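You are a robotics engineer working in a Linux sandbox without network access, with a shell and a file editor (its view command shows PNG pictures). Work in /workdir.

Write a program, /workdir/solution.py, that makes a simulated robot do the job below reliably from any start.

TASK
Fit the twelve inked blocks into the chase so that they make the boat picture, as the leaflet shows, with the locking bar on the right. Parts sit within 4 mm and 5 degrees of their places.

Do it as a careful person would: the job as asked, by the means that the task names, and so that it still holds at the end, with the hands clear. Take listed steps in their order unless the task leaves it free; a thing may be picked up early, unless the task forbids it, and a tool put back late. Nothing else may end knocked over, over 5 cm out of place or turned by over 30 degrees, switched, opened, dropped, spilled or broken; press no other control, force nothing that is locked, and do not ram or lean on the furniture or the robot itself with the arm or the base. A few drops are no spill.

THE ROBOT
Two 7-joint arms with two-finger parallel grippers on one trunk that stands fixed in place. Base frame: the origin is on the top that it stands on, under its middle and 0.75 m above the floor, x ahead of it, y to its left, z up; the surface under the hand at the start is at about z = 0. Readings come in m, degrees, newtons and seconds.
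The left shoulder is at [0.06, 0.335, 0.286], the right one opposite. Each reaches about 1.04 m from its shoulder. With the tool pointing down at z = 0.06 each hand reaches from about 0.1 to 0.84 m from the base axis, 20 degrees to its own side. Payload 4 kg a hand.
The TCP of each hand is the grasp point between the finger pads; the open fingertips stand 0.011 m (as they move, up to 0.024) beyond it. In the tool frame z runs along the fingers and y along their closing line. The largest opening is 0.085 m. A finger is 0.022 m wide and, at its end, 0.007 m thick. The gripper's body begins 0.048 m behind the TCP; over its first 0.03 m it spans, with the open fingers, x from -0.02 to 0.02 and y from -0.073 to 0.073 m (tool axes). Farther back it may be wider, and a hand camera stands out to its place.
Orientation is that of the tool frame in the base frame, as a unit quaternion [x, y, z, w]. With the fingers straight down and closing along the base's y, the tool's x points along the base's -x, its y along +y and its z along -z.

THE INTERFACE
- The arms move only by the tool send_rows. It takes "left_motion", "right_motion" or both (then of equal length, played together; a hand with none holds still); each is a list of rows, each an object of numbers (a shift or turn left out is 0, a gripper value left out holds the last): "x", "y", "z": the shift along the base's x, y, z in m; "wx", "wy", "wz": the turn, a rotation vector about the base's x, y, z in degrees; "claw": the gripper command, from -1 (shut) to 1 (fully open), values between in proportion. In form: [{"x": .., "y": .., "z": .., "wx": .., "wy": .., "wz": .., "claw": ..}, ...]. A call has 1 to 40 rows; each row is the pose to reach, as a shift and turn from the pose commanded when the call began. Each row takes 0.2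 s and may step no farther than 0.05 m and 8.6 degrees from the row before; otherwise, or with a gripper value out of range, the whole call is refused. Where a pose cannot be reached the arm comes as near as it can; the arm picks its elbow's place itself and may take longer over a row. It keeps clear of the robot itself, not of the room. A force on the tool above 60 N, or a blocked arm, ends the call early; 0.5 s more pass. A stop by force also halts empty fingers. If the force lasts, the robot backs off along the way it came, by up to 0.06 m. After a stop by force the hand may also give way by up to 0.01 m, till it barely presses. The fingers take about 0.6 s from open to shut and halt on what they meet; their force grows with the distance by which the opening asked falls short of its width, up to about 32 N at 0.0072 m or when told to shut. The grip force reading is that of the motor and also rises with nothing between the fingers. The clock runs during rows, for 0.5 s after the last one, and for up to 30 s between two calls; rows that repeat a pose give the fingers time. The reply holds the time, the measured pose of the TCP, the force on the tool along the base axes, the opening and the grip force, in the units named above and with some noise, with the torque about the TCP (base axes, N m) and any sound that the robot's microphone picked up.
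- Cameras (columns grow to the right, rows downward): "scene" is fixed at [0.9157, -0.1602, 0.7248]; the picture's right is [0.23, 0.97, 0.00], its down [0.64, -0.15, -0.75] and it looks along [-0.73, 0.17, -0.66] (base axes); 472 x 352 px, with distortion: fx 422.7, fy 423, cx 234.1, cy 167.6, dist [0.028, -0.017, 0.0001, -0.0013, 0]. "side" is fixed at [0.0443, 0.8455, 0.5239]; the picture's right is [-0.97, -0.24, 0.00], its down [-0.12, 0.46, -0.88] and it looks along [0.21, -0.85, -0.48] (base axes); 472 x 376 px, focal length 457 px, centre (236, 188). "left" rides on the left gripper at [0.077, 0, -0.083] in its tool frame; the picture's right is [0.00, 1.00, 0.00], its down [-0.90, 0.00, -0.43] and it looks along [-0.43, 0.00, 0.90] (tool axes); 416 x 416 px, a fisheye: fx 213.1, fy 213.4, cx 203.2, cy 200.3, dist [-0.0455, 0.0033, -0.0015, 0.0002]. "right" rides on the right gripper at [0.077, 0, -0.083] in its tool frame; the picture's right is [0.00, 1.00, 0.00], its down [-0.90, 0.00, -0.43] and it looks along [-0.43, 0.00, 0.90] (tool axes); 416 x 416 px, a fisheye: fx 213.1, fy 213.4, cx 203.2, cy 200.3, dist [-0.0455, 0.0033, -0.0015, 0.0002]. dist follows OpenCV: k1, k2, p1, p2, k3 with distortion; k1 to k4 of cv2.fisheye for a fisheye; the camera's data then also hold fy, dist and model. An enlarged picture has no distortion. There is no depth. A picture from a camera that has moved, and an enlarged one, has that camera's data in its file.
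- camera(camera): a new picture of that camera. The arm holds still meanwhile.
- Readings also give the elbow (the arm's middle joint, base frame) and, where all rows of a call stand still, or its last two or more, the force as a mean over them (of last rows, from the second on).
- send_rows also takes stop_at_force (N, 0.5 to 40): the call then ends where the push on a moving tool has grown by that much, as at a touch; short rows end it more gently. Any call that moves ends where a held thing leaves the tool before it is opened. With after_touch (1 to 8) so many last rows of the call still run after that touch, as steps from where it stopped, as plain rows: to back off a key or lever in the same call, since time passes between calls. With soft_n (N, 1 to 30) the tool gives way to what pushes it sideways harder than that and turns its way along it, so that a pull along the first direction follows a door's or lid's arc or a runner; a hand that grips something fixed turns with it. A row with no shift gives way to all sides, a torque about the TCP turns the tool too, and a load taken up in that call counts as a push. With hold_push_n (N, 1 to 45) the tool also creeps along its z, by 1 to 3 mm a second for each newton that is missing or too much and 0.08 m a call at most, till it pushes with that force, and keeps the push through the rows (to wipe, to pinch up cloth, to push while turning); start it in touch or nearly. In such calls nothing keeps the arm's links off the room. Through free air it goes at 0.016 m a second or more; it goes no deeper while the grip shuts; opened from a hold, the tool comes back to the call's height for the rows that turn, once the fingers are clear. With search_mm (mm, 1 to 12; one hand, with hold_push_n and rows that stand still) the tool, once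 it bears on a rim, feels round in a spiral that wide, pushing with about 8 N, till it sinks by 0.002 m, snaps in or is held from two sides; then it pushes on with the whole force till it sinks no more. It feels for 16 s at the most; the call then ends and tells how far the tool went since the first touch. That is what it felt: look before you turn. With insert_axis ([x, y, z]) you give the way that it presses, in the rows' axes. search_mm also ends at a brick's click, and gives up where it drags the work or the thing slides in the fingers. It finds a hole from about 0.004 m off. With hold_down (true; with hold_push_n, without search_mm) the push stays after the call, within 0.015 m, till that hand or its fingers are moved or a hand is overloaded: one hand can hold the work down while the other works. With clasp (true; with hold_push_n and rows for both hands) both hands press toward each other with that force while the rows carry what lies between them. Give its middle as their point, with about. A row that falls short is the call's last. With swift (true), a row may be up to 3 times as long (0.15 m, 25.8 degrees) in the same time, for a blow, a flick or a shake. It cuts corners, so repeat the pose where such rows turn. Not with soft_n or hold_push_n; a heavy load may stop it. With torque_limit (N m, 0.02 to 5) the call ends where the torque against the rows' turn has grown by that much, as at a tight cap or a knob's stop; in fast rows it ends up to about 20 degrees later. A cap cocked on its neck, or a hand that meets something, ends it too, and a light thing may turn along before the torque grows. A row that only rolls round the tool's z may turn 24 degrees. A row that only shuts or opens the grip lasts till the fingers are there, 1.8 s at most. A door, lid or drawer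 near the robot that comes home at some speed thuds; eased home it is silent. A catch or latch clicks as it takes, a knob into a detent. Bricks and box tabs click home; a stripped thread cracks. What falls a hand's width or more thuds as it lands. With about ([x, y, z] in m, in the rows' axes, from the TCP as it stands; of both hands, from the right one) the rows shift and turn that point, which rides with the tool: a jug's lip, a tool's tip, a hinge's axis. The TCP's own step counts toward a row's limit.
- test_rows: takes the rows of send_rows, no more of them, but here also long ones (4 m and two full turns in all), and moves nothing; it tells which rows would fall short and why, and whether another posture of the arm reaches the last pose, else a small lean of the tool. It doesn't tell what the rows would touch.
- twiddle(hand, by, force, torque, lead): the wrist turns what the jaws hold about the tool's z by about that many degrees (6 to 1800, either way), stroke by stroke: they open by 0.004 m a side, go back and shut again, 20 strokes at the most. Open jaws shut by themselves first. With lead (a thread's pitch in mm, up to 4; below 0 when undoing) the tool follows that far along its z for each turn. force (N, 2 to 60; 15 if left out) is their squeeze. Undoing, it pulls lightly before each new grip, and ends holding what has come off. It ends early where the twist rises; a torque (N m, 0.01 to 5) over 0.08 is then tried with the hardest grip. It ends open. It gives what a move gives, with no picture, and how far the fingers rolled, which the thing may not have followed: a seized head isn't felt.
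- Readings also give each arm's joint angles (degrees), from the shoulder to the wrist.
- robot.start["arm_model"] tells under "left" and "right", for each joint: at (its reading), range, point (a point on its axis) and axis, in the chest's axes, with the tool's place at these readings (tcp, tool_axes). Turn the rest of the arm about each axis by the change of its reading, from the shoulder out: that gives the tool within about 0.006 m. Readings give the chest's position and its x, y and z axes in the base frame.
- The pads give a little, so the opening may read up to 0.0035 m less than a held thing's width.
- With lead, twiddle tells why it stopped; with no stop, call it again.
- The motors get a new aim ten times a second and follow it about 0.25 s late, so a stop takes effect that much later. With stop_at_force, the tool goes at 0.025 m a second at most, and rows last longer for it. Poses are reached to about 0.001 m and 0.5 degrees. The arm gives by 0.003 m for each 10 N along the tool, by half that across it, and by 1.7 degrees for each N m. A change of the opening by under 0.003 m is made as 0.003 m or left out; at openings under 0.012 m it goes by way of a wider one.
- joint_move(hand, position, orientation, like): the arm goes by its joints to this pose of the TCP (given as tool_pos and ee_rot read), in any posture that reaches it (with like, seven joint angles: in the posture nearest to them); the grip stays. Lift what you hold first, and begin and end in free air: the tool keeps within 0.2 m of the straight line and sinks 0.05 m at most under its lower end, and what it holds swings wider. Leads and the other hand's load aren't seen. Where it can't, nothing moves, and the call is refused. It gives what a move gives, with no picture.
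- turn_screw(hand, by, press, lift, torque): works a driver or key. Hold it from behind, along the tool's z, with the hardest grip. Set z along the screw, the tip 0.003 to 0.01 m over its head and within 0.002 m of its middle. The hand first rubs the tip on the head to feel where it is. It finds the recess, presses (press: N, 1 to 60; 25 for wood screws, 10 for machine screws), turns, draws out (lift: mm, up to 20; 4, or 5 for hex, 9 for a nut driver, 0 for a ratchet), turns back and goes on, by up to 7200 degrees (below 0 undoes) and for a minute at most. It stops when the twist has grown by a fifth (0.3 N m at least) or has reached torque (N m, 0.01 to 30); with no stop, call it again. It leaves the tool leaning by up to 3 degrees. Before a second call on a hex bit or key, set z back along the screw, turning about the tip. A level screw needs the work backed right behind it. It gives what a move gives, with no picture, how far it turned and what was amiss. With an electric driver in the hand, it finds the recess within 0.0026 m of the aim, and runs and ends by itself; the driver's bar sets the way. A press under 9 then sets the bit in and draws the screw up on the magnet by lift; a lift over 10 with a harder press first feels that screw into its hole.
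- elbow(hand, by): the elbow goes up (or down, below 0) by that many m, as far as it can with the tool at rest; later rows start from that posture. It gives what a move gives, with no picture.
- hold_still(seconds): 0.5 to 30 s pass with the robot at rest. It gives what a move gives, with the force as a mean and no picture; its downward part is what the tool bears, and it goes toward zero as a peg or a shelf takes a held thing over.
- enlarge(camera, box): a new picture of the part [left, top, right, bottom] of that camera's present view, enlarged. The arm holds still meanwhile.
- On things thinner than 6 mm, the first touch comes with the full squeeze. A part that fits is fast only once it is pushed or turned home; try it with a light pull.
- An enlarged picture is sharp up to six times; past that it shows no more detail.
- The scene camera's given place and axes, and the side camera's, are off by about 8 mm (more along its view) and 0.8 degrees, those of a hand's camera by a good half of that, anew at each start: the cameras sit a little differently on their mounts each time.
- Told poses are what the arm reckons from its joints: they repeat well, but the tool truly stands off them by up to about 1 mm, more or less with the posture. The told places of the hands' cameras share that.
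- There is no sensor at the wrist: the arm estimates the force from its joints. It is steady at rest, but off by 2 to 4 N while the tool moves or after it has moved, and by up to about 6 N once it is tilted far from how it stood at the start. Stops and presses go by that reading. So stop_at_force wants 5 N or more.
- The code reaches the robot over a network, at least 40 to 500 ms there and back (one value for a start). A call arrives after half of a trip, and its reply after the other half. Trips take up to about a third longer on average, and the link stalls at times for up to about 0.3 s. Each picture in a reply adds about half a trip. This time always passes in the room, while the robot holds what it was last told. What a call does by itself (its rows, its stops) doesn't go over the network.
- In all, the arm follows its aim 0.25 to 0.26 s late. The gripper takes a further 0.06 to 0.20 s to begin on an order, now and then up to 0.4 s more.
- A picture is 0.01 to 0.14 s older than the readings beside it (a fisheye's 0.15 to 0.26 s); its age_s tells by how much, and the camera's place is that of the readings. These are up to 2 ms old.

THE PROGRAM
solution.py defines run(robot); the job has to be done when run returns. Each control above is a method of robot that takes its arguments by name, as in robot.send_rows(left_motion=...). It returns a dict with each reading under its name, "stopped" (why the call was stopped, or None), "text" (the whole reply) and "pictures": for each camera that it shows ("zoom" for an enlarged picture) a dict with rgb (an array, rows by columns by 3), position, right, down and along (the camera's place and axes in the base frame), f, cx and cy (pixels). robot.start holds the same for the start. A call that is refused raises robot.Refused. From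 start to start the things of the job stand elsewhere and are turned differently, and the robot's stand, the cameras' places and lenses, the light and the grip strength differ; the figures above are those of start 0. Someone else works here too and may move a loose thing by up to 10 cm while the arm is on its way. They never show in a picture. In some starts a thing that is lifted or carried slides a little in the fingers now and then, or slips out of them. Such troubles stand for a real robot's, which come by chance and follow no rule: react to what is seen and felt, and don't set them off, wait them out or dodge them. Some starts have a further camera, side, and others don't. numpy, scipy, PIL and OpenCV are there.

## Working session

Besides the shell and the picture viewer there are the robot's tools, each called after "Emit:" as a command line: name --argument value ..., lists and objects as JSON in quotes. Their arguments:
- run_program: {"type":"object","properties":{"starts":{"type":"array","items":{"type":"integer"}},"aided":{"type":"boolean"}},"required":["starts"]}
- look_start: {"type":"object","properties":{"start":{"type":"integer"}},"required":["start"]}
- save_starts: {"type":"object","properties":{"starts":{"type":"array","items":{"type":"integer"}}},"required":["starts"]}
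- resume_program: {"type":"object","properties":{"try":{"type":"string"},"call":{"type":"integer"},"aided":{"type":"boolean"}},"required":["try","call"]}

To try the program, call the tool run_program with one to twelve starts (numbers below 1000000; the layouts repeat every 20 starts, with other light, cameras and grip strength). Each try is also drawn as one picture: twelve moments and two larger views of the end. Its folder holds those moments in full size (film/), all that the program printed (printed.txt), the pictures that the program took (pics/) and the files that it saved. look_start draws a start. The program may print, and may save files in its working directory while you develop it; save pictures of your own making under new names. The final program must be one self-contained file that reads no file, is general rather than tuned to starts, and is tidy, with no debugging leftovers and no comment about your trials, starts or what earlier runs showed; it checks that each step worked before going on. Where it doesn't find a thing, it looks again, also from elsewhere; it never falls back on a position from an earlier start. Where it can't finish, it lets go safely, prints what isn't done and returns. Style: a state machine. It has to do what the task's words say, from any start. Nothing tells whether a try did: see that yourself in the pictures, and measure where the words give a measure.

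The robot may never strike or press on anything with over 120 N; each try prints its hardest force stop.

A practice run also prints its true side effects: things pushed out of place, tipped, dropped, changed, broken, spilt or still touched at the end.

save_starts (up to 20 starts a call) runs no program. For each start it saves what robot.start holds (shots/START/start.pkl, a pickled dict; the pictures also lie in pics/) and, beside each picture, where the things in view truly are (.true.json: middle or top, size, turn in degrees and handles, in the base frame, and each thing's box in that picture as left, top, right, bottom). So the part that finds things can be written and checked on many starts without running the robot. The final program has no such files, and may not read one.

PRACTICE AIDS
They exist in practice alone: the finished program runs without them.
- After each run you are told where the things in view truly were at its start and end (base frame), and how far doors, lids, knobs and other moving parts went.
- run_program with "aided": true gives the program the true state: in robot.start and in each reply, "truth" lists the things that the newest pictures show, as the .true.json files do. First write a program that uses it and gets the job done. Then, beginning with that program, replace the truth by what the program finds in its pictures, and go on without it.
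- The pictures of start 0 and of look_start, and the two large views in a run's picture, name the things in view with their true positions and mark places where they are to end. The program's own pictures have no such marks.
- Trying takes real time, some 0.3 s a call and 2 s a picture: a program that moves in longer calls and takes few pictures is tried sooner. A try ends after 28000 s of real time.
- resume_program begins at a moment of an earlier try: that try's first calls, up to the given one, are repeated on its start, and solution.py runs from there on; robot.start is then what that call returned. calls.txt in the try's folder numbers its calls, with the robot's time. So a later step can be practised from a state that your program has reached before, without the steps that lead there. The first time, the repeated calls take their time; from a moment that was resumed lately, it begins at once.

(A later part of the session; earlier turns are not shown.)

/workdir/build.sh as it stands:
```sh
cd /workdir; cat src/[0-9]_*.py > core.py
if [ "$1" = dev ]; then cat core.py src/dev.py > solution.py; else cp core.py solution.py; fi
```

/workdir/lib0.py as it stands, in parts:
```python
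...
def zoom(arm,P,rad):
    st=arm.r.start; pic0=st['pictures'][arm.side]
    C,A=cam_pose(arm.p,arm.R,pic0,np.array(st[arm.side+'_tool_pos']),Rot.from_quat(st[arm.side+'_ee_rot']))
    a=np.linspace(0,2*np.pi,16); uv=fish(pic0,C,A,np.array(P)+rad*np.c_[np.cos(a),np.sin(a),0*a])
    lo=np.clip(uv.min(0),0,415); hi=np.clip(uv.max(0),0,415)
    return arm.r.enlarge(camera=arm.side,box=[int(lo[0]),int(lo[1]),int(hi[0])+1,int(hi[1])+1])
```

Emit:
run_program --starts '[50,51,52,53,54,55,56,57,58,59,62]'

```text
start 50: the program ran to its end; ended at 952 s after 452 calls; force stops 0; side effects: none; picture: runs/018_start50/film.png
truly, at the start (base frame, m): hull block middle [0.396, 0.469, 0.023], turned 119.0 degrees; sea block middle [0.345, -0.29, 0.023], turned 6.0 degrees; wake block middle [0.299, 0.409, 0.023], turned -18.0 degrees; dawn sky block middle [0.449, -0.309, 0.02], turned 115.0 degrees; headland block middle [0.204, -0.162, 0.023], turned 31.0 degrees; jib block middle [0.298, 0.275, 0.023], turned -70.0 degrees; locking bar middle [0.405, 0.07, 0.022], turned 0.0 degrees; sail block middle [0.213, 0.254, 0.023], turned -105.0 degrees; hill block middle [0.388, -0.119, 0.023], turned -75.0 degrees; cloud block middle [0.217, 0.38, 0.023], turned -10.0 degrees; topsail block middle [0.299, -0.12, 0.023], turned -170.0 degrees; sun block middle [0.406, 0.235, 0.023], turned -118.0 degrees; gull block middle [0.176, -0.332, 0.023], turned 61.0 degrees; woodcut leaflet middle [0.583, 0.174, 0.133], turned -88.0 degrees; napkin middle [0.562, 0.477, 0.018], its own corners [[0.598, 0.511, 0.001], [0.642, 0.428, 0.001], [0.567, 0.55, 0.001], [0.527, 0.57, 0.001]], 22% lying open; printing chase middle [0.275, 0.07, 0.019], turned -90.0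 degrees
truly, at the end (base frame, m): hull block middle [0.227, 0.081, 0.027], turned -90.0 degrees; sea block middle [0.227, 0.142, 0.027], turned -90.0 degrees; wake block middle [0.227, 0.019, 0.027], turned -90.0 degrees; dawn sky block middle [0.32, 0.113, 0.027], turned -90.0 degrees; headland block middle [0.273, 0.137, 0.027], turned -90.0 degrees; jib block middle [0.273, 0.103, 0.027], turned -90.0 degrees; locking bar middle [0.274, -0.02, 0.026], turned -90.0 degrees; sail block middle [0.273, 0.055, 0.027], turned -90.0 degrees; hill block middle [0.274, 0.019, 0.027], turned -90.0 degrees; cloud block middle [0.321, 0.148, 0.027], turned -90.0 degrees; topsail block middle [0.32, 0.08, 0.027], turned -90.0 degrees; sun block middle [0.32, 0.009, 0.027], turned -90.0 degrees; gull block middle [0.32, 0.047, 0.027], turned -90.0 degrees; napkin middle [0.562, 0.477, 0.018], its own corners [[0.598, 0.511, 0.001], [0.642, 0.428, 0.001], [0.567, 0.55, 0.001], [0.527, 0.57, 0.001]], 22% lying open
All parts are in the chase.

start 51: the program ran to its end; ended at 1046 s after 553 calls; force stops 0; side effects: none; picture: runs/018_start51/film.png
truly, at the start (base frame, m): hull block middle [0.39, 0.449, 0.023], turned -82.0 degrees; sea block middle [0.324, -0.251, 0.023], turned 143.0 degrees; wake block middle [0.299, 0.475, 0.023], turned 80.0 degrees; dawn sky block middle [0.447, -0.251, 0.021], turned 161.0 degrees; headland block middle [0.187, -0.089, 0.023], turned -69.0 degrees; jib block middle [0.36, 0.332, 0.023], turned -31.0 degrees; locking bar middle [0.405, 0.12, 0.022], turned 0.0 degrees; sail block middle [0.214, 0.304, 0.023], turned -105.0 degrees; hill block middle [0.42, -0.066, 0.023], turned -54.0 degrees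; cloud block middle [0.217, 0.43, 0.023], turned -10.0 degrees; topsail block middle [0.299, -0.07, 0.023], turned -170.0 degrees; sun block middle [0.437, 0.231, 0.023], turned -89.0 degrees; gull block middle [0.156, -0.207, 0.019], turned 58.0 degrees; woodcut leaflet middle [0.578, 0.099, 0.133], turned -91.0 degrees; printing chase middle [0.275, 0.12, 0.019], turned -90.0 degrees; woodcut board middle [0.305, 0.12, 0.006], turned -90.0 degrees
truly, at the end (base frame, m): hull block middle [0.227, 0.131, 0.027], turned -90.0 degrees; sea block middle [0.227, 0.192, 0.027], turned -90.0 degrees; wake block middle [0.227, 0.069, 0.027], turned -90.0 degrees; dawn sky block middle [0.32, 0.161, 0.027], turned -90.0 degrees; headland block middle [0.273, 0.186, 0.027], turned -90.0 degrees; jib block middle [0.273, 0.152, 0.027], turned -90.0 degrees; locking bar middle [0.274, 0.031, 0.026], turned 91.0 degrees; sail block middle [0.273, 0.104, 0.027], turned -90.0 degrees; hill block middle [0.273, 0.07, 0.027], turned -90.0 degrees; cloud block middle [0.319, 0.197, 0.027], turned -90.0 degrees; topsail block middle [0.319, 0.128, 0.027], turned -90.0 degrees; sun block middle [0.321, 0.061, 0.027], turned -90.0 degrees; gull block middle [0.319, 0.098, 0.027], turned -90.0 degrees; napkin middle [0.562, 0.527, 0.018], its own corners [[0.598, 0.561, 0.001], [0.642, 0.478, 0.001], [0.567, 0.6, 0.001], [0.527, 0.62, 0.001]], 22% lying open
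sea: not where it was
sea: stopped in row 4 (right hand): the held thing left the tool
sea: stopped in row 6 (right hand): the held thing left the tool
hull: stopped in row 8 (right hand): the held thing left the tool
dawn sky: stopped in row 6 (right hand): the held thing left the tool
sun: stopped in row 5 (left hand): the held thing left the tool
sun: stopped in row 8 (left hand): the held thing left the tool
All parts are in the chase.

start 52: the program ran to its end; ended at 648 s after 373 calls; force stops 0; side effects: none; picture: runs/018_start52/film.png
truly, at the start (base frame, m): hull block middle [0.39, 0.349, 0.023], turned -82.0 degrees; sea block middle [0.306, -0.279, 0.023], turned 82.0 degrees; wake block middle [0.299, 0.375, 0.023], turned 80.0 degrees; dawn sky block middle [0.401, -0.344, 0.023], turned 63.0 degrees; headland block middle [0.136, -0.178, 0.011], turned 61.0 degrees; jib block middle [0.298, 0.225, 0.023], turned -70.0 degrees; locking bar middle [0.439, 0.032, 0.022], turned 4.0 degrees; sail block middle [0.214, 0.204, 0.023], turned -105.0 degrees; hill block middle [0.405, -0.189, 0.023], turned -63.0 degrees; cloud block middle [0.217, 0.33, 0.023], turned -10.0 degrees; topsail block middle [0.3, -0.156, 0.023], turned 123.0 degrees; sun block middle [0.417, 0.188, 0.023], turned -25.0 degrees; gull block middle [0.164, -0.271, 0.022], turned 53.0 degrees; woodcut leaflet middle [0.579, -0.005, 0.133], turned -91.0 degrees; napkin middle [0.562, 0.427, 0.018], its own corners [[0.598, 0.461, 0.001], [0.642, 0.378, 0.001], [0.567, 0.5, 0.001], [0.527, 0.52, 0.001]], 22% lying open; woodcut board middle [0.305, 0.02, 0.006], turned -90.0 degrees
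truly, at the end (base frame, m): hull block middle [0.227, 0.031, 0.027], turned -90.0 degrees; sea block middle [0.227, 0.092, 0.027], turned -90.0 degrees; wake block middle [0.227, -0.03, 0.027], turned -90.0 degrees; dawn sky block middle [0.32, 0.062, 0.027], turned -90.0 degrees; headland block middle [0.273, 0.087, 0.027], turned -90.0 degrees; jib block middle [0.273, 0.053, 0.027], turned -90.0 degrees; locking bar middle [0.274, -0.068, 0.026], turned 90.0 degrees; sail block middle [0.273, 0.005, 0.027], turned -90.0 degrees; hill block middle [0.273, -0.029, 0.027], turned -90.0 degrees; cloud block middle [0.32, 0.098, 0.027], turned -90.0 degrees; topsail block middle [0.319, 0.029, 0.027], turned -90.0 degrees; sun block middle [0.32, -0.039, 0.027], turned -90.0 degrees; gull block middle [0.32, -0.001, 0.027], turned -90.0 degrees; napkin middle [0.562, 0.427, 0.018], its own corners [[0.598, 0.461, 0.001], [0.642, 0.378, 0.001], [0.567, 0.5, 0.001], [0.527, 0.52, 0.001]], 22% lying open
locking bar: hangs badly in the fingers
All parts are in the chase.

start 53: the program ran to its end; ended at 638 s after 360 calls; force stops 0; side effects: none; picture: runs/018_start53/film.png
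truly, at the start (base frame, m): hull block middle [0.388, 0.377, 0.023], turned 81.0 degrees; sea block middle [0.337, -0.378, 0.023], turned -26.0 degrees; wake block middle [0.299, 0.375, 0.023], turned 80.0 degrees; dawn sky block middle [0.39, -0.273, 0.023], turned -158.0 degrees; headland block middle [0.178, -0.18, 0.023], turned -54.0 degrees; jib block middle [0.298, 0.225, 0.023], turned -70.0 degrees; locking bar middle [0.4, -0.025, 0.022], turned 12.0 degrees; sail block middle [0.134, 0.172, 0.011], turned 16.0 degrees; hill block middle [0.393, -0.146, 0.023], turned -161.0 degrees; cloud block middle [0.217, 0.33, 0.023], turned -10.0 degrees; topsail block middle [0.295, -0.204, 0.023], turned 160.0 degrees; sun block middle [0.405, 0.119, 0.023], turned 174.0 degrees; gull block middle [0.157, -0.383, 0.019], turned 115.0 degrees; woodcut leaflet middle [0.586, 0.042, 0.133], turned -93.0 degrees; napkin middle [0.562, 0.427, 0.018], its own corners [[0.598, 0.461, 0.001], [0.642, 0.378, 0.001], [0.567, 0.5, 0.001], [0.527, 0.52, 0.001]], 22% lying open; woodcut board middle [0.305, 0.02, 0.006], turned -90.0 degrees
truly, at the end (base frame, m): hull block middle [0.227, 0.031, 0.027], turned -90.0 degrees; sea block middle [0.227, 0.092, 0.027], turned -90.0 degrees; wake block middle [0.227, -0.031, 0.027], turned -90.0 degrees; dawn sky block middle [0.319, 0.062, 0.027], turned -89.0 degrees; headland block middle [0.273, 0.087, 0.027], turned -90.0 degrees; jib block middle [0.273, 0.053, 0.027], turned -90.0 degrees; locking bar middle [0.274, -0.069, 0.026], turned -90.0 degrees; sail block middle [0.273, 0.005, 0.027], turned -90.0 degrees; hill block middle [0.273, -0.029, 0.027], turned -90.0 degrees; cloud block middle [0.319, 0.098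, 0.027], turned -90.0 degrees; topsail block middle [0.319, 0.029, 0.027], turned -89.0 degrees; sun block middle [0.319, -0.04, 0.027], turned -90.0 degrees; gull block middle [0.319, -0.001, 0.027], turned -89.0 degrees; napkin middle [0.562, 0.427, 0.018], its own corners [[0.598, 0.461, 0.001], [0.642, 0.378, 0.001], [0.567, 0.5, 0.001], [0.527, 0.52, 0.001]], 22% lying open
gull: the fingers came down on something
All parts are in the chase.

start 54: the program ran to its end; ended at 878 s after 450 calls; force stops 0; side effects: none; picture: runs/018_start54/film.png
truly, at the start (base frame, m): hull block middle [0.364, 0.408, 0.023], turned 162.0 degrees; sea block middle [0.304, -0.183, 0.023], turned -45.0 degrees; wake block middle [0.299, 0.54, 0.023], turned -45.0 degrees; dawn sky block middle [0.389, -0.213, 0.023], turned -120.0 degrees; headland block middle [0.166, -0.118, 0.022], turned 43.0 degrees; jib block middle [0.298, 0.325, 0.023], turned -70.0 degrees; locking bar middle [0.435, 0.083, 0.022], turned -11.0 degrees; sail block middle [0.214, 0.304, 0.023], turned -105.0 degrees; hill block middle [0.388, -0.069, 0.023], turned -75.0 degrees; cloud block middle [0.217, 0.43, 0.023], turned -10.0 degrees; topsail block middle [0.299, -0.07, 0.023], turned -170.0 degrees; sun block middle [0.397, 0.26, 0.023], turned 164.0 degrees; gull block middle [0.126, -0.243, 0.011], turned -74.0 degrees; napkin middle [0.562, 0.527, 0.018], its own corners [[0.598, 0.561, 0.001], [0.642, 0.478, 0.001], [0.567, 0.6, 0.001], [0.527, 0.62, 0.001]], 22% lying open; woodcut leaflet middle [0.586, 0.126, 0.133], turned -88.0 degrees; woodcut board middle [0.305, 0.12, 0.006], turned -90.0 degrees
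truly, at the end (base frame, m): hull block middle [0.227, 0.131, 0.027], turned -90.0 degrees; sea block middle [0.227, 0.192, 0.027], turned -90.0 degrees; wake block middle [0.227, 0.07, 0.027], turned -90.0 degrees; dawn sky block middle [0.319, 0.162, 0.027], turned -90.0 degrees; headland block middle [0.273, 0.187, 0.027], turned -90.0 degrees; jib block middle [0.273, 0.153, 0.027], turned -90.0 degrees; locking bar middle [0.274, 0.031, 0.026], turned 91.0 degrees; sail block middle [0.273, 0.105, 0.027], turned -90.0 degrees; hill block middle [0.273, 0.071, 0.027], turned -90.0 degrees; cloud block middle [0.32, 0.198, 0.027], turned -90.0 degrees; topsail block middle [0.319, 0.129, 0.027], turned -90.0 degrees; sun block middle [0.32, 0.06, 0.027], turned -90.0 degrees; gull block middle [0.319, 0.098, 0.027], turned -90.0 degrees; napkin middle [0.562, 0.527, 0.018], its own corners [[0.598, 0.561, 0.001], [0.642, 0.478, 0.001], [0.567, 0.6, 0.001], [0.527, 0.62, 0.001]], 22% lying open
hull: stopped in row 18 (right hand): the held thing left the tool
wake: stopped in row 19 (left hand): the held thing left the tool
jib: not yet in its place
All parts are in the chase.

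start 55: the program ran to its end; ended at 772 s after 421 calls; force stops 0; side effects: none; picture: runs/018_start55/film.png
truly, at the start (base frame, m): hull block middle [0.394, 0.373, 0.023], turned -126.0 degrees; sea block middle [0.295, -0.316, 0.023], turned -11.0 degrees; wake block middle [0.299, 0.375, 0.023], turned 80.0 degrees; dawn sky block middle [0.405, -0.27, 0.023], turned -123.0 degrees; headland block middle [0.167, -0.203, 0.023], turned 13.0 degrees; jib block middle [0.298, 0.225, 0.023], turned -70.0 degrees; locking bar middle [0.395, -0.035, 0.022], turned 179.0 degrees; sail block middle [0.214, 0.204, 0.023], turned -105.0 degrees; hill block middle [0.388, -0.169, 0.023], turned -75.0 degrees; cloud block middle [0.217, 0.33, 0.023], turned -10.0 degrees; topsail block middle [0.31, -0.162, 0.023], turned -63.0 degrees; sun block middle [0.428, 0.142, 0.023], turned 80.0 degrees; gull block middle [0.16, -0.344, 0.02], turned -112.0 degrees; woodcut leaflet middle [0.589, 0.02, 0.133], turned -89.0 degrees; woodcut board middle [0.305, 0.02, 0.006], turned -90.0 degrees; printing chase middle [0.275, 0.02, 0.019], turned -90.0 degrees
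truly, at the end (base frame, m): hull block middle [0.228, 0.031, 0.027], turned -90.0 degrees; sea block middle [0.227, 0.092, 0.027], turned -90.0 degrees; wake block middle [0.227, -0.03, 0.027], turned -90.0 degrees; dawn sky block middle [0.32, 0.062, 0.027], turned -89.0 degrees; headland block middle [0.273, 0.087, 0.027], turned -90.0 degrees; jib block middle [0.273, 0.053, 0.027], turned -90.0 degrees; locking bar middle [0.274, -0.071, 0.026], turned -90.0 degrees; sail block middle [0.273, 0.005, 0.027], turned -90.0 degrees; hill block middle [0.272, -0.032, 0.027], turned -90.0 degrees; cloud block middle [0.32, 0.098, 0.027], turned -89.0 degrees; topsail block middle [0.32, 0.03, 0.027], turned -89.0 degrees; sun block middle [0.319, -0.042, 0.027], turned -90.0 degrees; gull block middle [0.32, 0.0, 0.027], turned -90.0 degrees; napkin middle [0.562, 0.427, 0.018], its own corners [[0.598, 0.461, 0.001], [0.642, 0.378, 0.001], [0.567, 0.5, 0.001], [0.527, 0.52, 0.001]], 22% lying open
jib: stopped in row 5 (left hand): the held thing left the tool
All parts are in the chase.

start 56: the program ran to its end; ended at 672 s after 395 calls; force stops 0; side effects: none; picture: runs/018_start56/film.png
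truly, at the start (base frame, m): hull block middle [0.378, 0.407, 0.023], turned -8.0 degrees; sea block middle [0.302, -0.234, 0.023], turned -65.0 degrees; wake block middle [0.307, 0.505, 0.023], turned 84.0 degrees; dawn sky block middle [0.39, -0.278, 0.023], turned -103.0 degrees; headland block middle [0.198, -0.101, 0.023], turned 131.0 degrees; jib block middle [0.298, 0.325, 0.023], turned -70.0 degrees; locking bar middle [0.405, 0.12, 0.022], turned 0.0 degrees; sail block middle [0.143, 0.255, 0.018], turned 28.0 degrees; hill block middle [0.388, -0.069, 0.023], turned -75.0 degrees; cloud block middle [0.217, 0.43, 0.023], turned -10.0 degrees; topsail block middle [0.299, -0.07, 0.023], turned -170.0 degrees; sun block middle [0.387, 0.339, 0.023], turned 176.0 degrees; gull block middle [0.131, -0.246, 0.011], turned 22.0 degrees; napkin middle [0.562, 0.527, 0.018], its own corners [[0.598, 0.561, 0.001], [0.642, 0.478, 0.001], [0.567, 0.6, 0.001], [0.527, 0.62, 0.001]], 22% lying open; woodcut leaflet middle [0.558, 0.164, 0.133], turned -91.0 degrees; printing chase middle [0.275, 0.12, 0.019], turned -90.0 degrees
truly, at the end (base frame, m): hull block middle [0.227, 0.131, 0.027], turned -90.0 degrees; sea block middle [0.227, 0.192, 0.027], turned -90.0 degrees; wake block middle [0.227, 0.07, 0.027], turned -90.0 degrees; dawn sky block middle [0.32, 0.162, 0.027], turned -90.0 degrees; headland block middle [0.273, 0.187, 0.027], turned -90.0 degrees; jib block middle [0.273, 0.153, 0.027], turned -90.0 degrees; locking bar middle [0.274, 0.032, 0.026], turned -90.0 degrees; sail block middle [0.273, 0.105, 0.027], turned -90.0 degrees; hill block middle [0.273, 0.071, 0.027], turned -90.0 degrees; cloud block middle [0.321, 0.198, 0.027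], turned -90.0 degrees; topsail block middle [0.319, 0.129, 0.027], turned -90.0 degrees; sun block middle [0.32, 0.061, 0.027], turned -90.0 degrees; gull block middle [0.32, 0.099, 0.027], turned -90.0 degrees; napkin middle [0.562, 0.527, 0.018], its own corners [[0.598, 0.561, 0.001], [0.642, 0.478, 0.001], [0.567, 0.6, 0.001], [0.527, 0.62, 0.001]], 22% lying open
gull: stopped in row 11 (left hand): the held thing left the tool
locking bar: hangs badly in the fingers
All parts are in the chase.

start 57: the program ran to its end; ended at 707 s after 390 calls; force stops 0; side effects: none; picture: runs/018_start57/film.png
truly, at the start (base frame, m): hull block middle [0.383, 0.241, 0.023], turned 62.0 degrees; sea block middle [0.286, -0.385, 0.023], turned -111.0 degrees; wake block middle [0.328, 0.372, 0.02], turned 166.0 degrees; dawn sky block middle [0.383, -0.432, 0.023], turned 26.0 degrees; headland block middle [0.212, -0.28, 0.023], turned -100.0 degrees; jib block middle [0.298, 0.125, 0.023], turned -70.0 degrees; locking bar middle [0.405, -0.08, 0.022], turned 0.0 degrees; sail block middle [0.213, 0.104, 0.023], turned -105.0 degrees; hill block middle [0.411, -0.248, 0.023], turned 131.0 degrees; cloud block middle [0.217, 0.23, 0.023], turned -10.0 degrees; topsail block middle [0.299, -0.27, 0.023], turned -170.0 degrees; sun block middle [0.386, 0.112, 0.023], turned -115.0 degrees; gull block middle [0.174, -0.466, 0.023], turned -108.0 degrees; woodcut board middle [0.305, -0.08, 0.006], turned -90.0 degrees; printing chase middle [0.275, -0.08, 0.019], turned -90.0 degrees; woodcut leaflet middle [0.582, -0.093, 0.133], turned -93.0 degrees
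truly, at the end (base frame, m): hull block middle [0.227, -0.069, 0.027], turned -90.0 degrees; sea block middle [0.227, -0.008, 0.027], turned -90.0 degrees; wake block middle [0.227, -0.13, 0.027], turned -90.0 degrees; dawn sky block middle [0.32, -0.038, 0.027], turned -90.0 degrees; headland block middle [0.273, -0.013, 0.027], turned -90.0 degrees; jib block middle [0.273, -0.047, 0.027], turned -90.0 degrees; locking bar middle [0.274, -0.168, 0.026], turned -90.0 degrees; sail block middle [0.273, -0.095, 0.027], turned -90.0 degrees; hill block middle [0.273, -0.129, 0.027], turned -90.0 degrees; cloud block middle [0.319, -0.002, 0.027], turned -90.0 degrees; topsail block middle [0.319, -0.07, 0.027], turned -90.0 degrees; sun block middle [0.32, -0.139, 0.027], turned -90.0 degrees; gull block middle [0.32, -0.101, 0.027], turned -89.0 degrees; napkin middle [0.562, 0.327, 0.018], its own corners [[0.598, 0.361, 0.001], [0.642, 0.278, 0.001], [0.567, 0.4, 0.001], [0.527, 0.42, 0.001]], 22% lying open
setting up: the right arm did not get where it was sent
sea: stopped in row 10 (right hand): the held thing left the tool
hull: stopped in row 5 (left hand): the held thing left the tool
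All parts are in the chase.

start 58: the program ran to its end; ended at 755 s after 424 calls; force stops 0; side effects: none; picture: runs/018_start58/film.png
truly, at the start (base frame, m): hull block middle [0.39, 0.349, 0.023], turned -82.0 degrees; sea block middle [0.303, -0.361, 0.023], turned 158.0 degrees; wake block middle [0.306, 0.363, 0.023], turned -138.0 degrees; dawn sky block middle [0.389, -0.312, 0.023], turned -120.0 degrees; headland block middle [0.134, -0.17, 0.011], turned 109.0 degrees; jib block middle [0.298, 0.225, 0.023], turned -70.0 degrees; locking bar middle [0.405, 0.02, 0.022], turned 0.0 degrees; sail block middle [0.213, 0.204, 0.023], turned -105.0 degrees; hill block middle [0.421, -0.129, 0.023], turned -66.0 degrees; cloud block middle [0.217, 0.33, 0.023], turned -10.0 degrees; topsail block middle [0.299, -0.17, 0.023], turned -170.0 degrees; sun block middle [0.407, 0.157, 0.023], turned 145.0 degrees; gull block middle [0.162, -0.308, 0.021], turned -175.0 degrees; woodcut leaflet middle [0.585, -0.063, 0.133], turned -93.0 degrees; napkin middle [0.562, 0.427, 0.018], its own corners [[0.598, 0.461, 0.001], [0.642, 0.378, 0.001], [0.567, 0.5, 0.001], [0.527, 0.52, 0.001]], 22% lying open; woodcut board middle [0.305, 0.02, 0.006], turned -90.0 degrees
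truly, at the end (base frame, m): hull block middle [0.227, 0.031, 0.027], turned -90.0 degrees; sea block middle [0.227, 0.092, 0.027], turned -90.0 degrees; wake block middle [0.227, -0.03, 0.027], turned -90.0 degrees; dawn sky block middle [0.319, 0.062, 0.027], turned -90.0 degrees; headland block middle [0.273, 0.087, 0.027], turned -90.0 degrees; jib block middle [0.273, 0.053, 0.027], turned -90.0 degrees; locking bar middle [0.274, -0.069, 0.026], turned -90.0 degrees; sail block middle [0.273, 0.005, 0.027], turned -90.0 degrees; hill block middle [0.273, -0.029, 0.027], turned -90.0 degrees; cloud block middle [0.32, 0.098, 0.027], turned -90.0 degrees; topsail block middle [0.319, 0.029, 0.027], turned -90.0 degrees; sun block middle [0.32, -0.039, 0.027], turned -90.0 degrees; gull block middle [0.32, -0.001, 0.027], turned -90.0 degrees; napkin middle [0.562, 0.427, 0.018], its own corners [[0.598, 0.461, 0.001], [0.642, 0.378, 0.001], [0.567, 0.5, 0.001], [0.527, 0.52, 0.001]], 22% lying open
wake: stopped in row 6 (left hand): the held thing left the tool
locking bar: not yet in its place
locking bar: the fingers did not shut on it
locking bar: the fingers did not shut on it
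locking bar: no grip found
locking bar: no grip found
locking bar: not yet in its place
locking bar: no grip found
All parts are in the chase.

start 59: the program ran to its end; ended at 677 s after 375 calls; force stops 0; side effects: none; picture: runs/018_start59/film.png
truly, at the start (base frame, m): hull block middle [0.383, 0.463, 0.023], turned -114.0 degrees; sea block middle [0.302, -0.272, 0.023], turned -52.0 degrees; wake block middle [0.275, 0.555, 0.023], turned 61.0 degrees; dawn sky block middle [0.383, -0.229, 0.023], turned 87.0 degrees; headland block middle [0.144, -0.07, 0.011], turned 92.0 degrees; jib block middle [0.298, 0.325, 0.023], turned -70.0 degrees; locking bar middle [0.408, 0.194, 0.022], turned -173.0 degrees; sail block middle [0.214, 0.304, 0.023], turned -105.0 degrees; hill block middle [0.418, -0.065, 0.023], turned 76.0 degrees; cloud block middle [0.217, 0.43, 0.023], turned -10.0 degrees; topsail block middle [0.324, -0.057, 0.023], turned -36.0 degrees; sun block middle [0.424, 0.335, 0.023], turned 169.0 degrees; gull block middle [0.123, -0.205, 0.011], turned 112.0 degrees; napkin middle [0.562, 0.527, 0.018], its own corners [[0.598, 0.561, 0.001], [0.642, 0.478, 0.001], [0.567, 0.6, 0.001], [0.527, 0.62, 0.001]], 22% lying open; woodcut leaflet middle [0.584, 0.042, 0.133], turned -89.0 degrees; printing chase middle [0.275, 0.12, 0.019], turned -90.0 degrees
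truly, at the end (base frame, m): hull block middle [0.227, 0.131, 0.027], turned -90.0 degrees; sea block middle [0.227, 0.192, 0.027], turned -90.0 degrees; wake block middle [0.227, 0.069, 0.027], turned -90.0 degrees; dawn sky block middle [0.32, 0.162, 0.027], turned -90.0 degrees; headland block middle [0.273, 0.186, 0.027], turned -90.0 degrees; jib block middle [0.273, 0.153, 0.027], turned -90.0 degrees; locking bar middle [0.274, 0.032, 0.026], turned -90.0 degrees; sail block middle [0.273, 0.104, 0.027], turned -90.0 degrees; hill block middle [0.273, 0.07, 0.027], turned -90.0 degrees; cloud block middle [0.32, 0.198, 0.027], turned -90.0 degrees; topsail block middle [0.319, 0.129, 0.027], turned -90.0 degrees; sun block middle [0.32, 0.061, 0.027], turned -90.0 degrees; gull block middle [0.32, 0.099, 0.027], turned -90.0 degrees; napkin middle [0.562, 0.527, 0.018], its own corners [[0.598, 0.561, 0.001], [0.642, 0.478, 0.001], [0.567, 0.6, 0.001], [0.527, 0.62, 0.001]], 22% lying open
All parts are in the chase.

start 62: the program ran to its end; ended at 927 s after 406 calls; force stops 0; side effects: none; picture: runs/018_start62/film.png
truly, at the start (base frame, m): hull block middle [0.34, 0.299, 0.023], turned -82.0 degrees; sea block middle [0.304, -0.349, 0.023], turned 103.0 degrees; wake block middle [0.249, 0.325, 0.023], turned 80.0 degrees; dawn sky block middle [0.363, -0.428, 0.023], turned -147.0 degrees; headland block middle [0.112, -0.207, 0.021], turned 17.0 degrees; jib block middle [0.27, 0.183, 0.023], turned -162.0 degrees; locking bar middle [0.349, -0.064, 0.022], turned 180.0 degrees; sail block middle [0.164, 0.154, 0.023], turned -105.0 degrees; hill block middle [0.35, -0.227, 0.023], turned -108.0 degrees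; cloud block middle [0.167, 0.28, 0.023], turned -10.0 degrees; topsail block middle [0.249, -0.22, 0.023], turned -170.0 degrees; sun block middle [0.37, 0.085, 0.023], turned 176.0 degrees; gull block middle [0.159, -0.432, 0.023], turned 132.0 degrees; woodcut leaflet middle [0.525, 0.065, 0.133], turned -87.0 degrees; woodcut board middle [0.255, -0.03, 0.006], turned -90.0 degrees; printing chase middle [0.225, -0.03, 0.019], turned -90.0 degrees
truly, at the end (base frame, m): hull block middle [0.177, -0.019, 0.027], turned -90.0 degrees; sea block middle [0.177, 0.042, 0.027], turned -90.0 degrees; wake block middle [0.177, -0.08, 0.027], turned -90.0 degrees; dawn sky block middle [0.269, 0.012, 0.027], turned -90.0 degrees; headland block middle [0.223, 0.037, 0.027], turned -90.0 degrees; jib block middle [0.223, 0.003, 0.027], turned -90.0 degrees; locking bar middle [0.225, -0.119, 0.026], turned 90.0 degrees; sail block middle [0.223, -0.045, 0.027], turned -90.0 degrees; hill block middle [0.223, -0.079, 0.027], turned -90.0 degrees; cloud block middle [0.27, 0.048, 0.027], turned -90.0 degrees; topsail block middle [0.269, -0.021, 0.027], turned -90.0 degrees; sun block middle [0.27, -0.089, 0.027], turned -90.0 degrees; gull block middle [0.27, -0.051, 0.027], turned -90.0 degrees; napkin middle [0.512, 0.377, 0.018], its own corners [[0.548, 0.411, 0.001], [0.592, 0.328, 0.001], [0.517, 0.45, 0.001], [0.477, 0.47, 0.001]], 22% lying open
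All parts are in the chase.
```

```bash
cd /workdir && python - <<'E'
import cv2,glob,numpy as np
fs=sorted(glob.glob('runs/018_start58/pics/*zoom.png'))[-20:]
ims=[]
for f in fs:
    im=cv2.resize(cv2.imread(f),(300,300)); cv2.putText(im,f.split('/')[-1][:3],(3,16),0,.6,(0,255,255),2); ims.append(im)
cv2.imwrite('v/m.png',np.vstack([np.hstack(ims[i:i+5]) for i in (0,5,10,15)]))
E
head -50 runs/018_start57/calls.txt | tr '\n' ';'
```

```text
1 4.6 s send_rows;2 6.0 s send_rows;3 10.8 s send_rows;4 10.9 s enlarge;5 12.9 s send_rows;6 13.0 s enlarge;7 16.2 s send_rows;8 17.4 s send_rows;9 19.4 s send_rows;10 27.2 s joint_move;11 30.6 s send_rows;12 30.8 s enlarge;13 34.4 s send_rows;14 36.0 s send_rows;15 37.9 s send_rows;16 40.8 s send_rows;17 41.0 s enlarge;18 44.7 s send_rows;19 44.8 s enlarge;20 47.2 s send_rows;21 47.4 s enlarge;22 52.0 s send_rows;23 53.2 s send_rows;24 53.3 s enlarge;25 57.6 s send_rows;26 57.7 s enlarge;27 62.3 s send_rows;28 62.4 s enlarge;29 70.5 s send_rows;30 70.6 s enlarge;31 76.7 s send_rows;32 81.7 s send_rows;33 81.8 s enlarge;34 85.4 s send_rows;35 87.0 s send_rows;36 89.0 s send_rows;37 91.4 s send_rows;38 91.5 s enlarge;39 95.1 s send_rows;40 95.2 s enlarge;41 97.3 s send_rows;42 97.4 s enlarge;43 101.6 s send_rows;44 101.7 s enlarge;45 106.1 s send_rows;46 106.2 s enlarge;47 111.8 s send_rows;48 111.8 s enlarge;49 117.0 s send_rows;50 117.1 s enlarge;
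```

View /workdir/v/m.png

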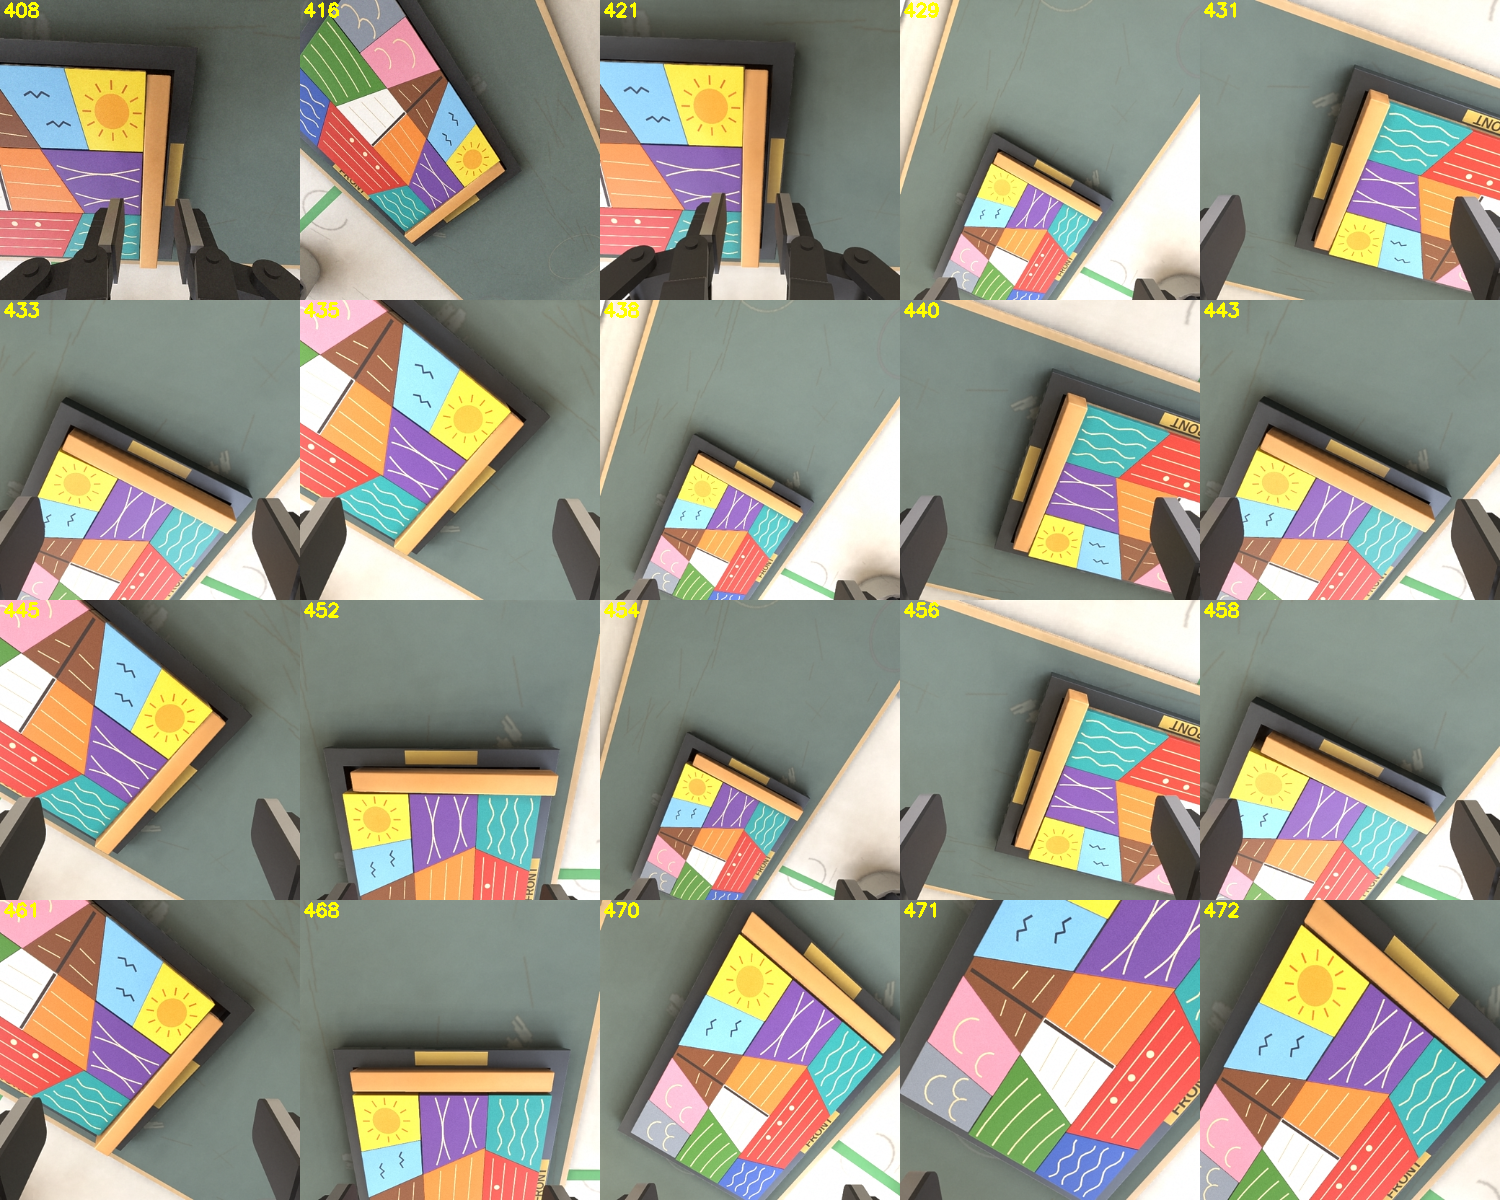

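```bash
cd /workdir && sh build.sh dev && python - <<'E'
import cv2,glob,numpy as np
fs=sorted(glob.glob('runs/018_start58/pics/*zoom.png'))[-26:-20]
ims=[]
for f in fs:
    im=cv2.resize(cv2.imread(f),(440,440)); cv2.putText(im,f.split('/')[-1][:3],(3,16),0,.6,(0,255,255),2); ims.append(im)
cv2.imwrite('v/m.png',np.vstack([np.hstack(ims[i:i+3]) for i in (0,3)]))
E
```

```text
(no output)
```

View /workdir/v/m.png

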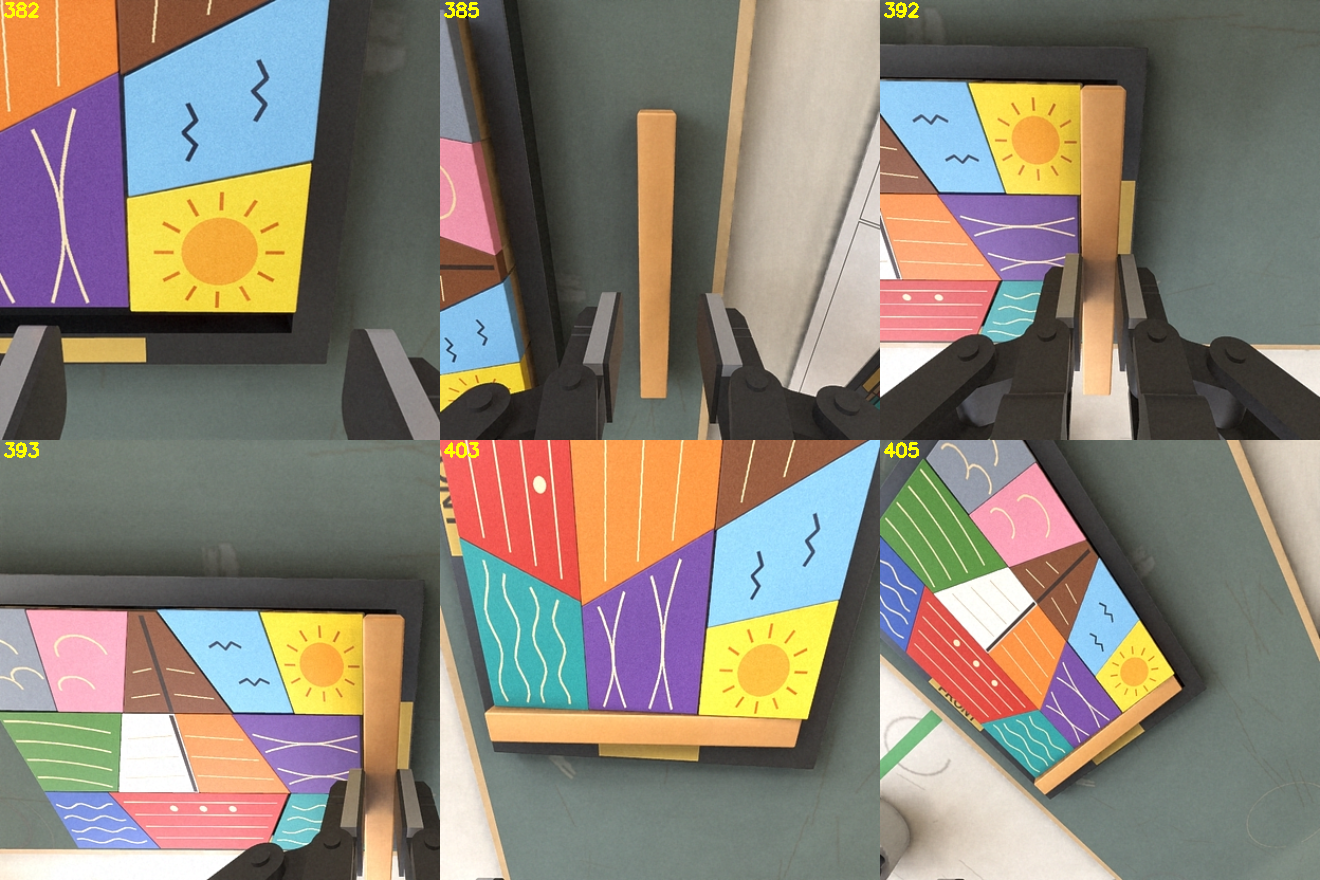

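Emit:
run_program --starts '[58,57,53,52]' --aided true

```text
start 58: the program ran to its end; ended at 709 s after 407 calls; force stops 0; side effects: none; picture: runs/019_start58/film.png
truly, at the start (base frame, m): hull block middle [0.39, 0.349, 0.023], turned -82.0 degrees; sea block middle [0.303, -0.361, 0.023], turned 158.0 degrees; wake block middle [0.306, 0.363, 0.023], turned -138.0 degrees; dawn sky block middle [0.389, -0.312, 0.023], turned -120.0 degrees; headland block middle [0.134, -0.17, 0.011], turned 109.0 degrees; jib block middle [0.298, 0.225, 0.023], turned -70.0 degrees; locking bar middle [0.405, 0.02, 0.022], turned 0.0 degrees; sail block middle [0.213, 0.204, 0.023], turned -105.0 degrees; hill block middle [0.421, -0.129, 0.023], turned -66.0 degrees; cloud block middle [0.217, 0.33, 0.023], turned -10.0 degrees; topsail block middle [0.299, -0.17, 0.023], turned -170.0 degrees; sun block middle [0.407, 0.157, 0.023], turned 145.0 degrees; gull block middle [0.162, -0.308, 0.021], turned -175.0 degrees; woodcut leaflet middle [0.585, -0.063, 0.133], turned -93.0 degrees; napkin middle [0.562, 0.427, 0.018], its own corners [[0.598, 0.461, 0.001], [0.642, 0.378, 0.001], [0.567, 0.5, 0.001], [0.527, 0.52, 0.001]], 22% lying open; woodcut board middle [0.305, 0.02, 0.006], turned -90.0 degrees
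truly, at the end (base frame, m): hull block middle [0.227, 0.031, 0.027], turned -90.0 degrees; sea block middle [0.227, 0.092, 0.027], turned -90.0 degrees; wake block middle [0.227, -0.03, 0.027], turned -90.0 degrees; dawn sky block middle [0.32, 0.062, 0.027], turned -90.0 degrees; headland block middle [0.273, 0.087, 0.027], turned -90.0 degrees; jib block middle [0.273, 0.053, 0.027], turned -90.0 degrees; locking bar middle [0.274, -0.068, 0.026], turned 90.0 degrees; sail block middle [0.273, 0.005, 0.027], turned -90.0 degrees; hill block middle [0.273, -0.029, 0.027], turned -90.0 degrees; cloud block middle [0.32, 0.098, 0.027], turned -90.0 degrees; topsail block middle [0.319, 0.029, 0.027], turned -90.0 degrees; sun block middle [0.32, -0.039, 0.027], turned -90.0 degrees; gull block middle [0.319, -0.001, 0.027], turned -90.0 degrees; napkin middle [0.562, 0.427, 0.018], its own corners [[0.598, 0.461, 0.001], [0.642, 0.378, 0.001], [0.567, 0.5, 0.001], [0.527, 0.52, 0.001]], 22% lying open
3 notes; ['All parts are in the chase.'] real 854

start 57: the program ran to its end; ended at 778 s after 429 calls; force stops 0; side effects: none; picture: runs/019_start57/film.png
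truly, at the start (base frame, m): hull block middle [0.383, 0.241, 0.023], turned 62.0 degrees; sea block middle [0.286, -0.385, 0.023], turned -111.0 degrees; wake block middle [0.328, 0.372, 0.02], turned 166.0 degrees; dawn sky block middle [0.383, -0.432, 0.023], turned 26.0 degrees; headland block middle [0.212, -0.28, 0.023], turned -100.0 degrees; jib block middle [0.298, 0.125, 0.023], turned -70.0 degrees; locking bar middle [0.405, -0.08, 0.022], turned 0.0 degrees; sail block middle [0.213, 0.104, 0.023], turned -105.0 degrees; hill block middle [0.411, -0.248, 0.023], turned 131.0 degrees; cloud block middle [0.217, 0.23, 0.023], turned -10.0 degrees; topsail block middle [0.299, -0.27, 0.023], turned -170.0 degrees; sun block middle [0.386, 0.112, 0.023], turned -115.0 degrees; gull block middle [0.174, -0.466, 0.023], turned -108.0 degrees; woodcut board middle [0.305, -0.08, 0.006], turned -90.0 degrees; printing chase middle [0.275, -0.08, 0.019], turned -90.0 degrees; woodcut leaflet middle [0.582, -0.093, 0.133], turned -93.0 degrees
truly, at the end (base frame, m): hull block middle [0.227, -0.069, 0.027], turned -90.0 degrees; sea block middle [0.227, -0.008, 0.027], turned -90.0 degrees; wake block middle [0.227, -0.13, 0.027], turned -90.0 degrees; dawn sky block middle [0.32, -0.038, 0.027], turned -89.0 degrees; headland block middle [0.273, -0.013, 0.027], turned -90.0 degrees; jib block middle [0.273, -0.047, 0.027], turned -90.0 degrees; locking bar middle [0.275, -0.168, 0.026], turned 90.0 degrees; sail block middle [0.273, -0.095, 0.027], turned -90.0 degrees; hill block middle [0.273, -0.129, 0.027], turned -90.0 degrees; cloud block middle [0.321, -0.002, 0.027], turned -89.0 degrees; topsail block middle [0.319, -0.07, 0.027], turned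 -89.0 degrees; sun block middle [0.32, -0.139, 0.027], turned -90.0 degrees; gull block middle [0.32, -0.101, 0.027], turned -90.0 degrees; napkin middle [0.562, 0.327, 0.018], its own corners [[0.598, 0.361, 0.001], [0.642, 0.278, 0.001], [0.567, 0.4, 0.001], [0.527, 0.42, 0.001]], 22% lying open
3 notes; ['All parts are in the chase.'] real 905

start 53: the program ran to its end; ended at 637 s after 361 calls; force stops 0; side effects: none; picture: runs/019_start53/film.png
truly, at the start (base frame, m): hull block middle [0.388, 0.377, 0.023], turned 81.0 degrees; sea block middle [0.337, -0.378, 0.023], turned -26.0 degrees; wake block middle [0.299, 0.375, 0.023], turned 80.0 degrees; dawn sky block middle [0.39, -0.273, 0.023], turned -158.0 degrees; headland block middle [0.178, -0.18, 0.023], turned -54.0 degrees; jib block middle [0.298, 0.225, 0.023], turned -70.0 degrees; locking bar middle [0.4, -0.025, 0.022], turned 12.0 degrees; sail block middle [0.134, 0.172, 0.011], turned 16.0 degrees; hill block middle [0.393, -0.146, 0.023], turned -161.0 degrees; cloud block middle [0.217, 0.33, 0.023], turned -10.0 degrees; topsail block middle [0.295, -0.204, 0.023], turned 160.0 degrees; sun block middle [0.405, 0.119, 0.023], turned 174.0 degrees; gull block middle [0.157, -0.383, 0.019], turned 115.0 degrees; woodcut leaflet middle [0.586, 0.042, 0.133], turned -93.0 degrees; napkin middle [0.562, 0.427, 0.018], its own corners [[0.598, 0.461, 0.001], [0.642, 0.378, 0.001], [0.567, 0.5, 0.001], [0.527, 0.52, 0.001]], 22% lying open; woodcut board middle [0.305, 0.02, 0.006], turned -90.0 degrees
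truly, at the end (base frame, m): hull block middle [0.227, 0.031, 0.027], turned -90.0 degrees; sea block middle [0.227, 0.092, 0.027], turned -90.0 degrees; wake block middle [0.227, -0.031, 0.027], turned -90.0 degrees; dawn sky block middle [0.319, 0.062, 0.027], turned -90.0 degrees; headland block middle [0.273, 0.087, 0.027], turned -90.0 degrees; jib block middle [0.273, 0.053, 0.027], turned -90.0 degrees; locking bar middle [0.274, -0.068, 0.026], turned -90.0 degrees; sail block middle [0.273, 0.005, 0.027], turned -90.0 degrees; hill block middle [0.273, -0.029, 0.027], turned -90.0 degrees; cloud block middle [0.32, 0.098, 0.027], turned -90.0 degrees; topsail block middle [0.319, 0.029, 0.027], turned -90.0 degrees; sun block middle [0.32, -0.039, 0.027], turned -90.0 degrees; gull block middle [0.319, -0.001, 0.027], turned -89.0 degrees; napkin middle [0.562, 0.427, 0.018], its own corners [[0.598, 0.461, 0.001], [0.642, 0.378, 0.001], [0.567, 0.5, 0.001], [0.527, 0.52, 0.001]], 22% lying open
1 notes; ['All parts are in the chase.'] real 791

start 52: the program ran to its end; ended at 647 s after 374 calls; force stops 0; side effects: none; picture: runs/019_start52/film.png
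truly, at the start (base frame, m): hull block middle [0.39, 0.349, 0.023], turned -82.0 degrees; sea block middle [0.306, -0.279, 0.023], turned 82.0 degrees; wake block middle [0.299, 0.375, 0.023], turned 80.0 degrees; dawn sky block middle [0.401, -0.344, 0.023], turned 63.0 degrees; headland block middle [0.136, -0.178, 0.011], turned 61.0 degrees; jib block middle [0.298, 0.225, 0.023], turned -70.0 degrees; locking bar middle [0.439, 0.032, 0.022], turned 4.0 degrees; sail block middle [0.214, 0.204, 0.023], turned -105.0 degrees; hill block middle [0.405, -0.189, 0.023], turned -63.0 degrees; cloud block middle [0.217, 0.33, 0.023], turned -10.0 degrees; topsail block middle [0.3, -0.156, 0.023], turned 123.0 degrees; sun block middle [0.417, 0.188, 0.023], turned -25.0 degrees; gull block middle [0.164, -0.271, 0.022], turned 53.0 degrees; woodcut leaflet middle [0.579, -0.005, 0.133], turned -91.0 degrees; napkin middle [0.562, 0.427, 0.018], its own corners [[0.598, 0.461, 0.001], [0.642, 0.378, 0.001], [0.567, 0.5, 0.001], [0.527, 0.52, 0.001]], 22% lying open; woodcut board middle [0.305, 0.02, 0.006], turned -90.0 degrees
truly, at the end (base frame, m): hull block middle [0.227, 0.031, 0.027], turned -90.0 degrees; sea block middle [0.227, 0.092, 0.027], turned -90.0 degrees; wake block middle [0.227, -0.031, 0.027], turned -90.0 degrees; dawn sky block middle [0.32, 0.062, 0.027], turned -90.0 degrees; headland block middle [0.273, 0.087, 0.027], turned -90.0 degrees; jib block middle [0.273, 0.053, 0.027], turned -90.0 degrees; locking bar middle [0.274, -0.069, 0.026], turned -90.0 degrees; sail block middle [0.273, 0.005, 0.027], turned -90.0 degrees; hill block middle [0.273, -0.029, 0.027], turned -90.0 degrees; cloud block middle [0.319, 0.098, 0.027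], turned -90.0 degrees; topsail block middle [0.319, 0.029, 0.027], turned -90.0 degrees; sun block middle [0.32, -0.04, 0.027], turned -90.0 degrees; gull block middle [0.319, -0.002, 0.027], turned -90.0 degrees; napkin middle [0.562, 0.427, 0.018], its own corners [[0.598, 0.461, 0.001], [0.642, 0.378, 0.001], [0.567, 0.5, 0.001], [0.527, 0.52, 0.001]], 22% lying open
1 notes; ['All parts are in the chase.'] real 797
```

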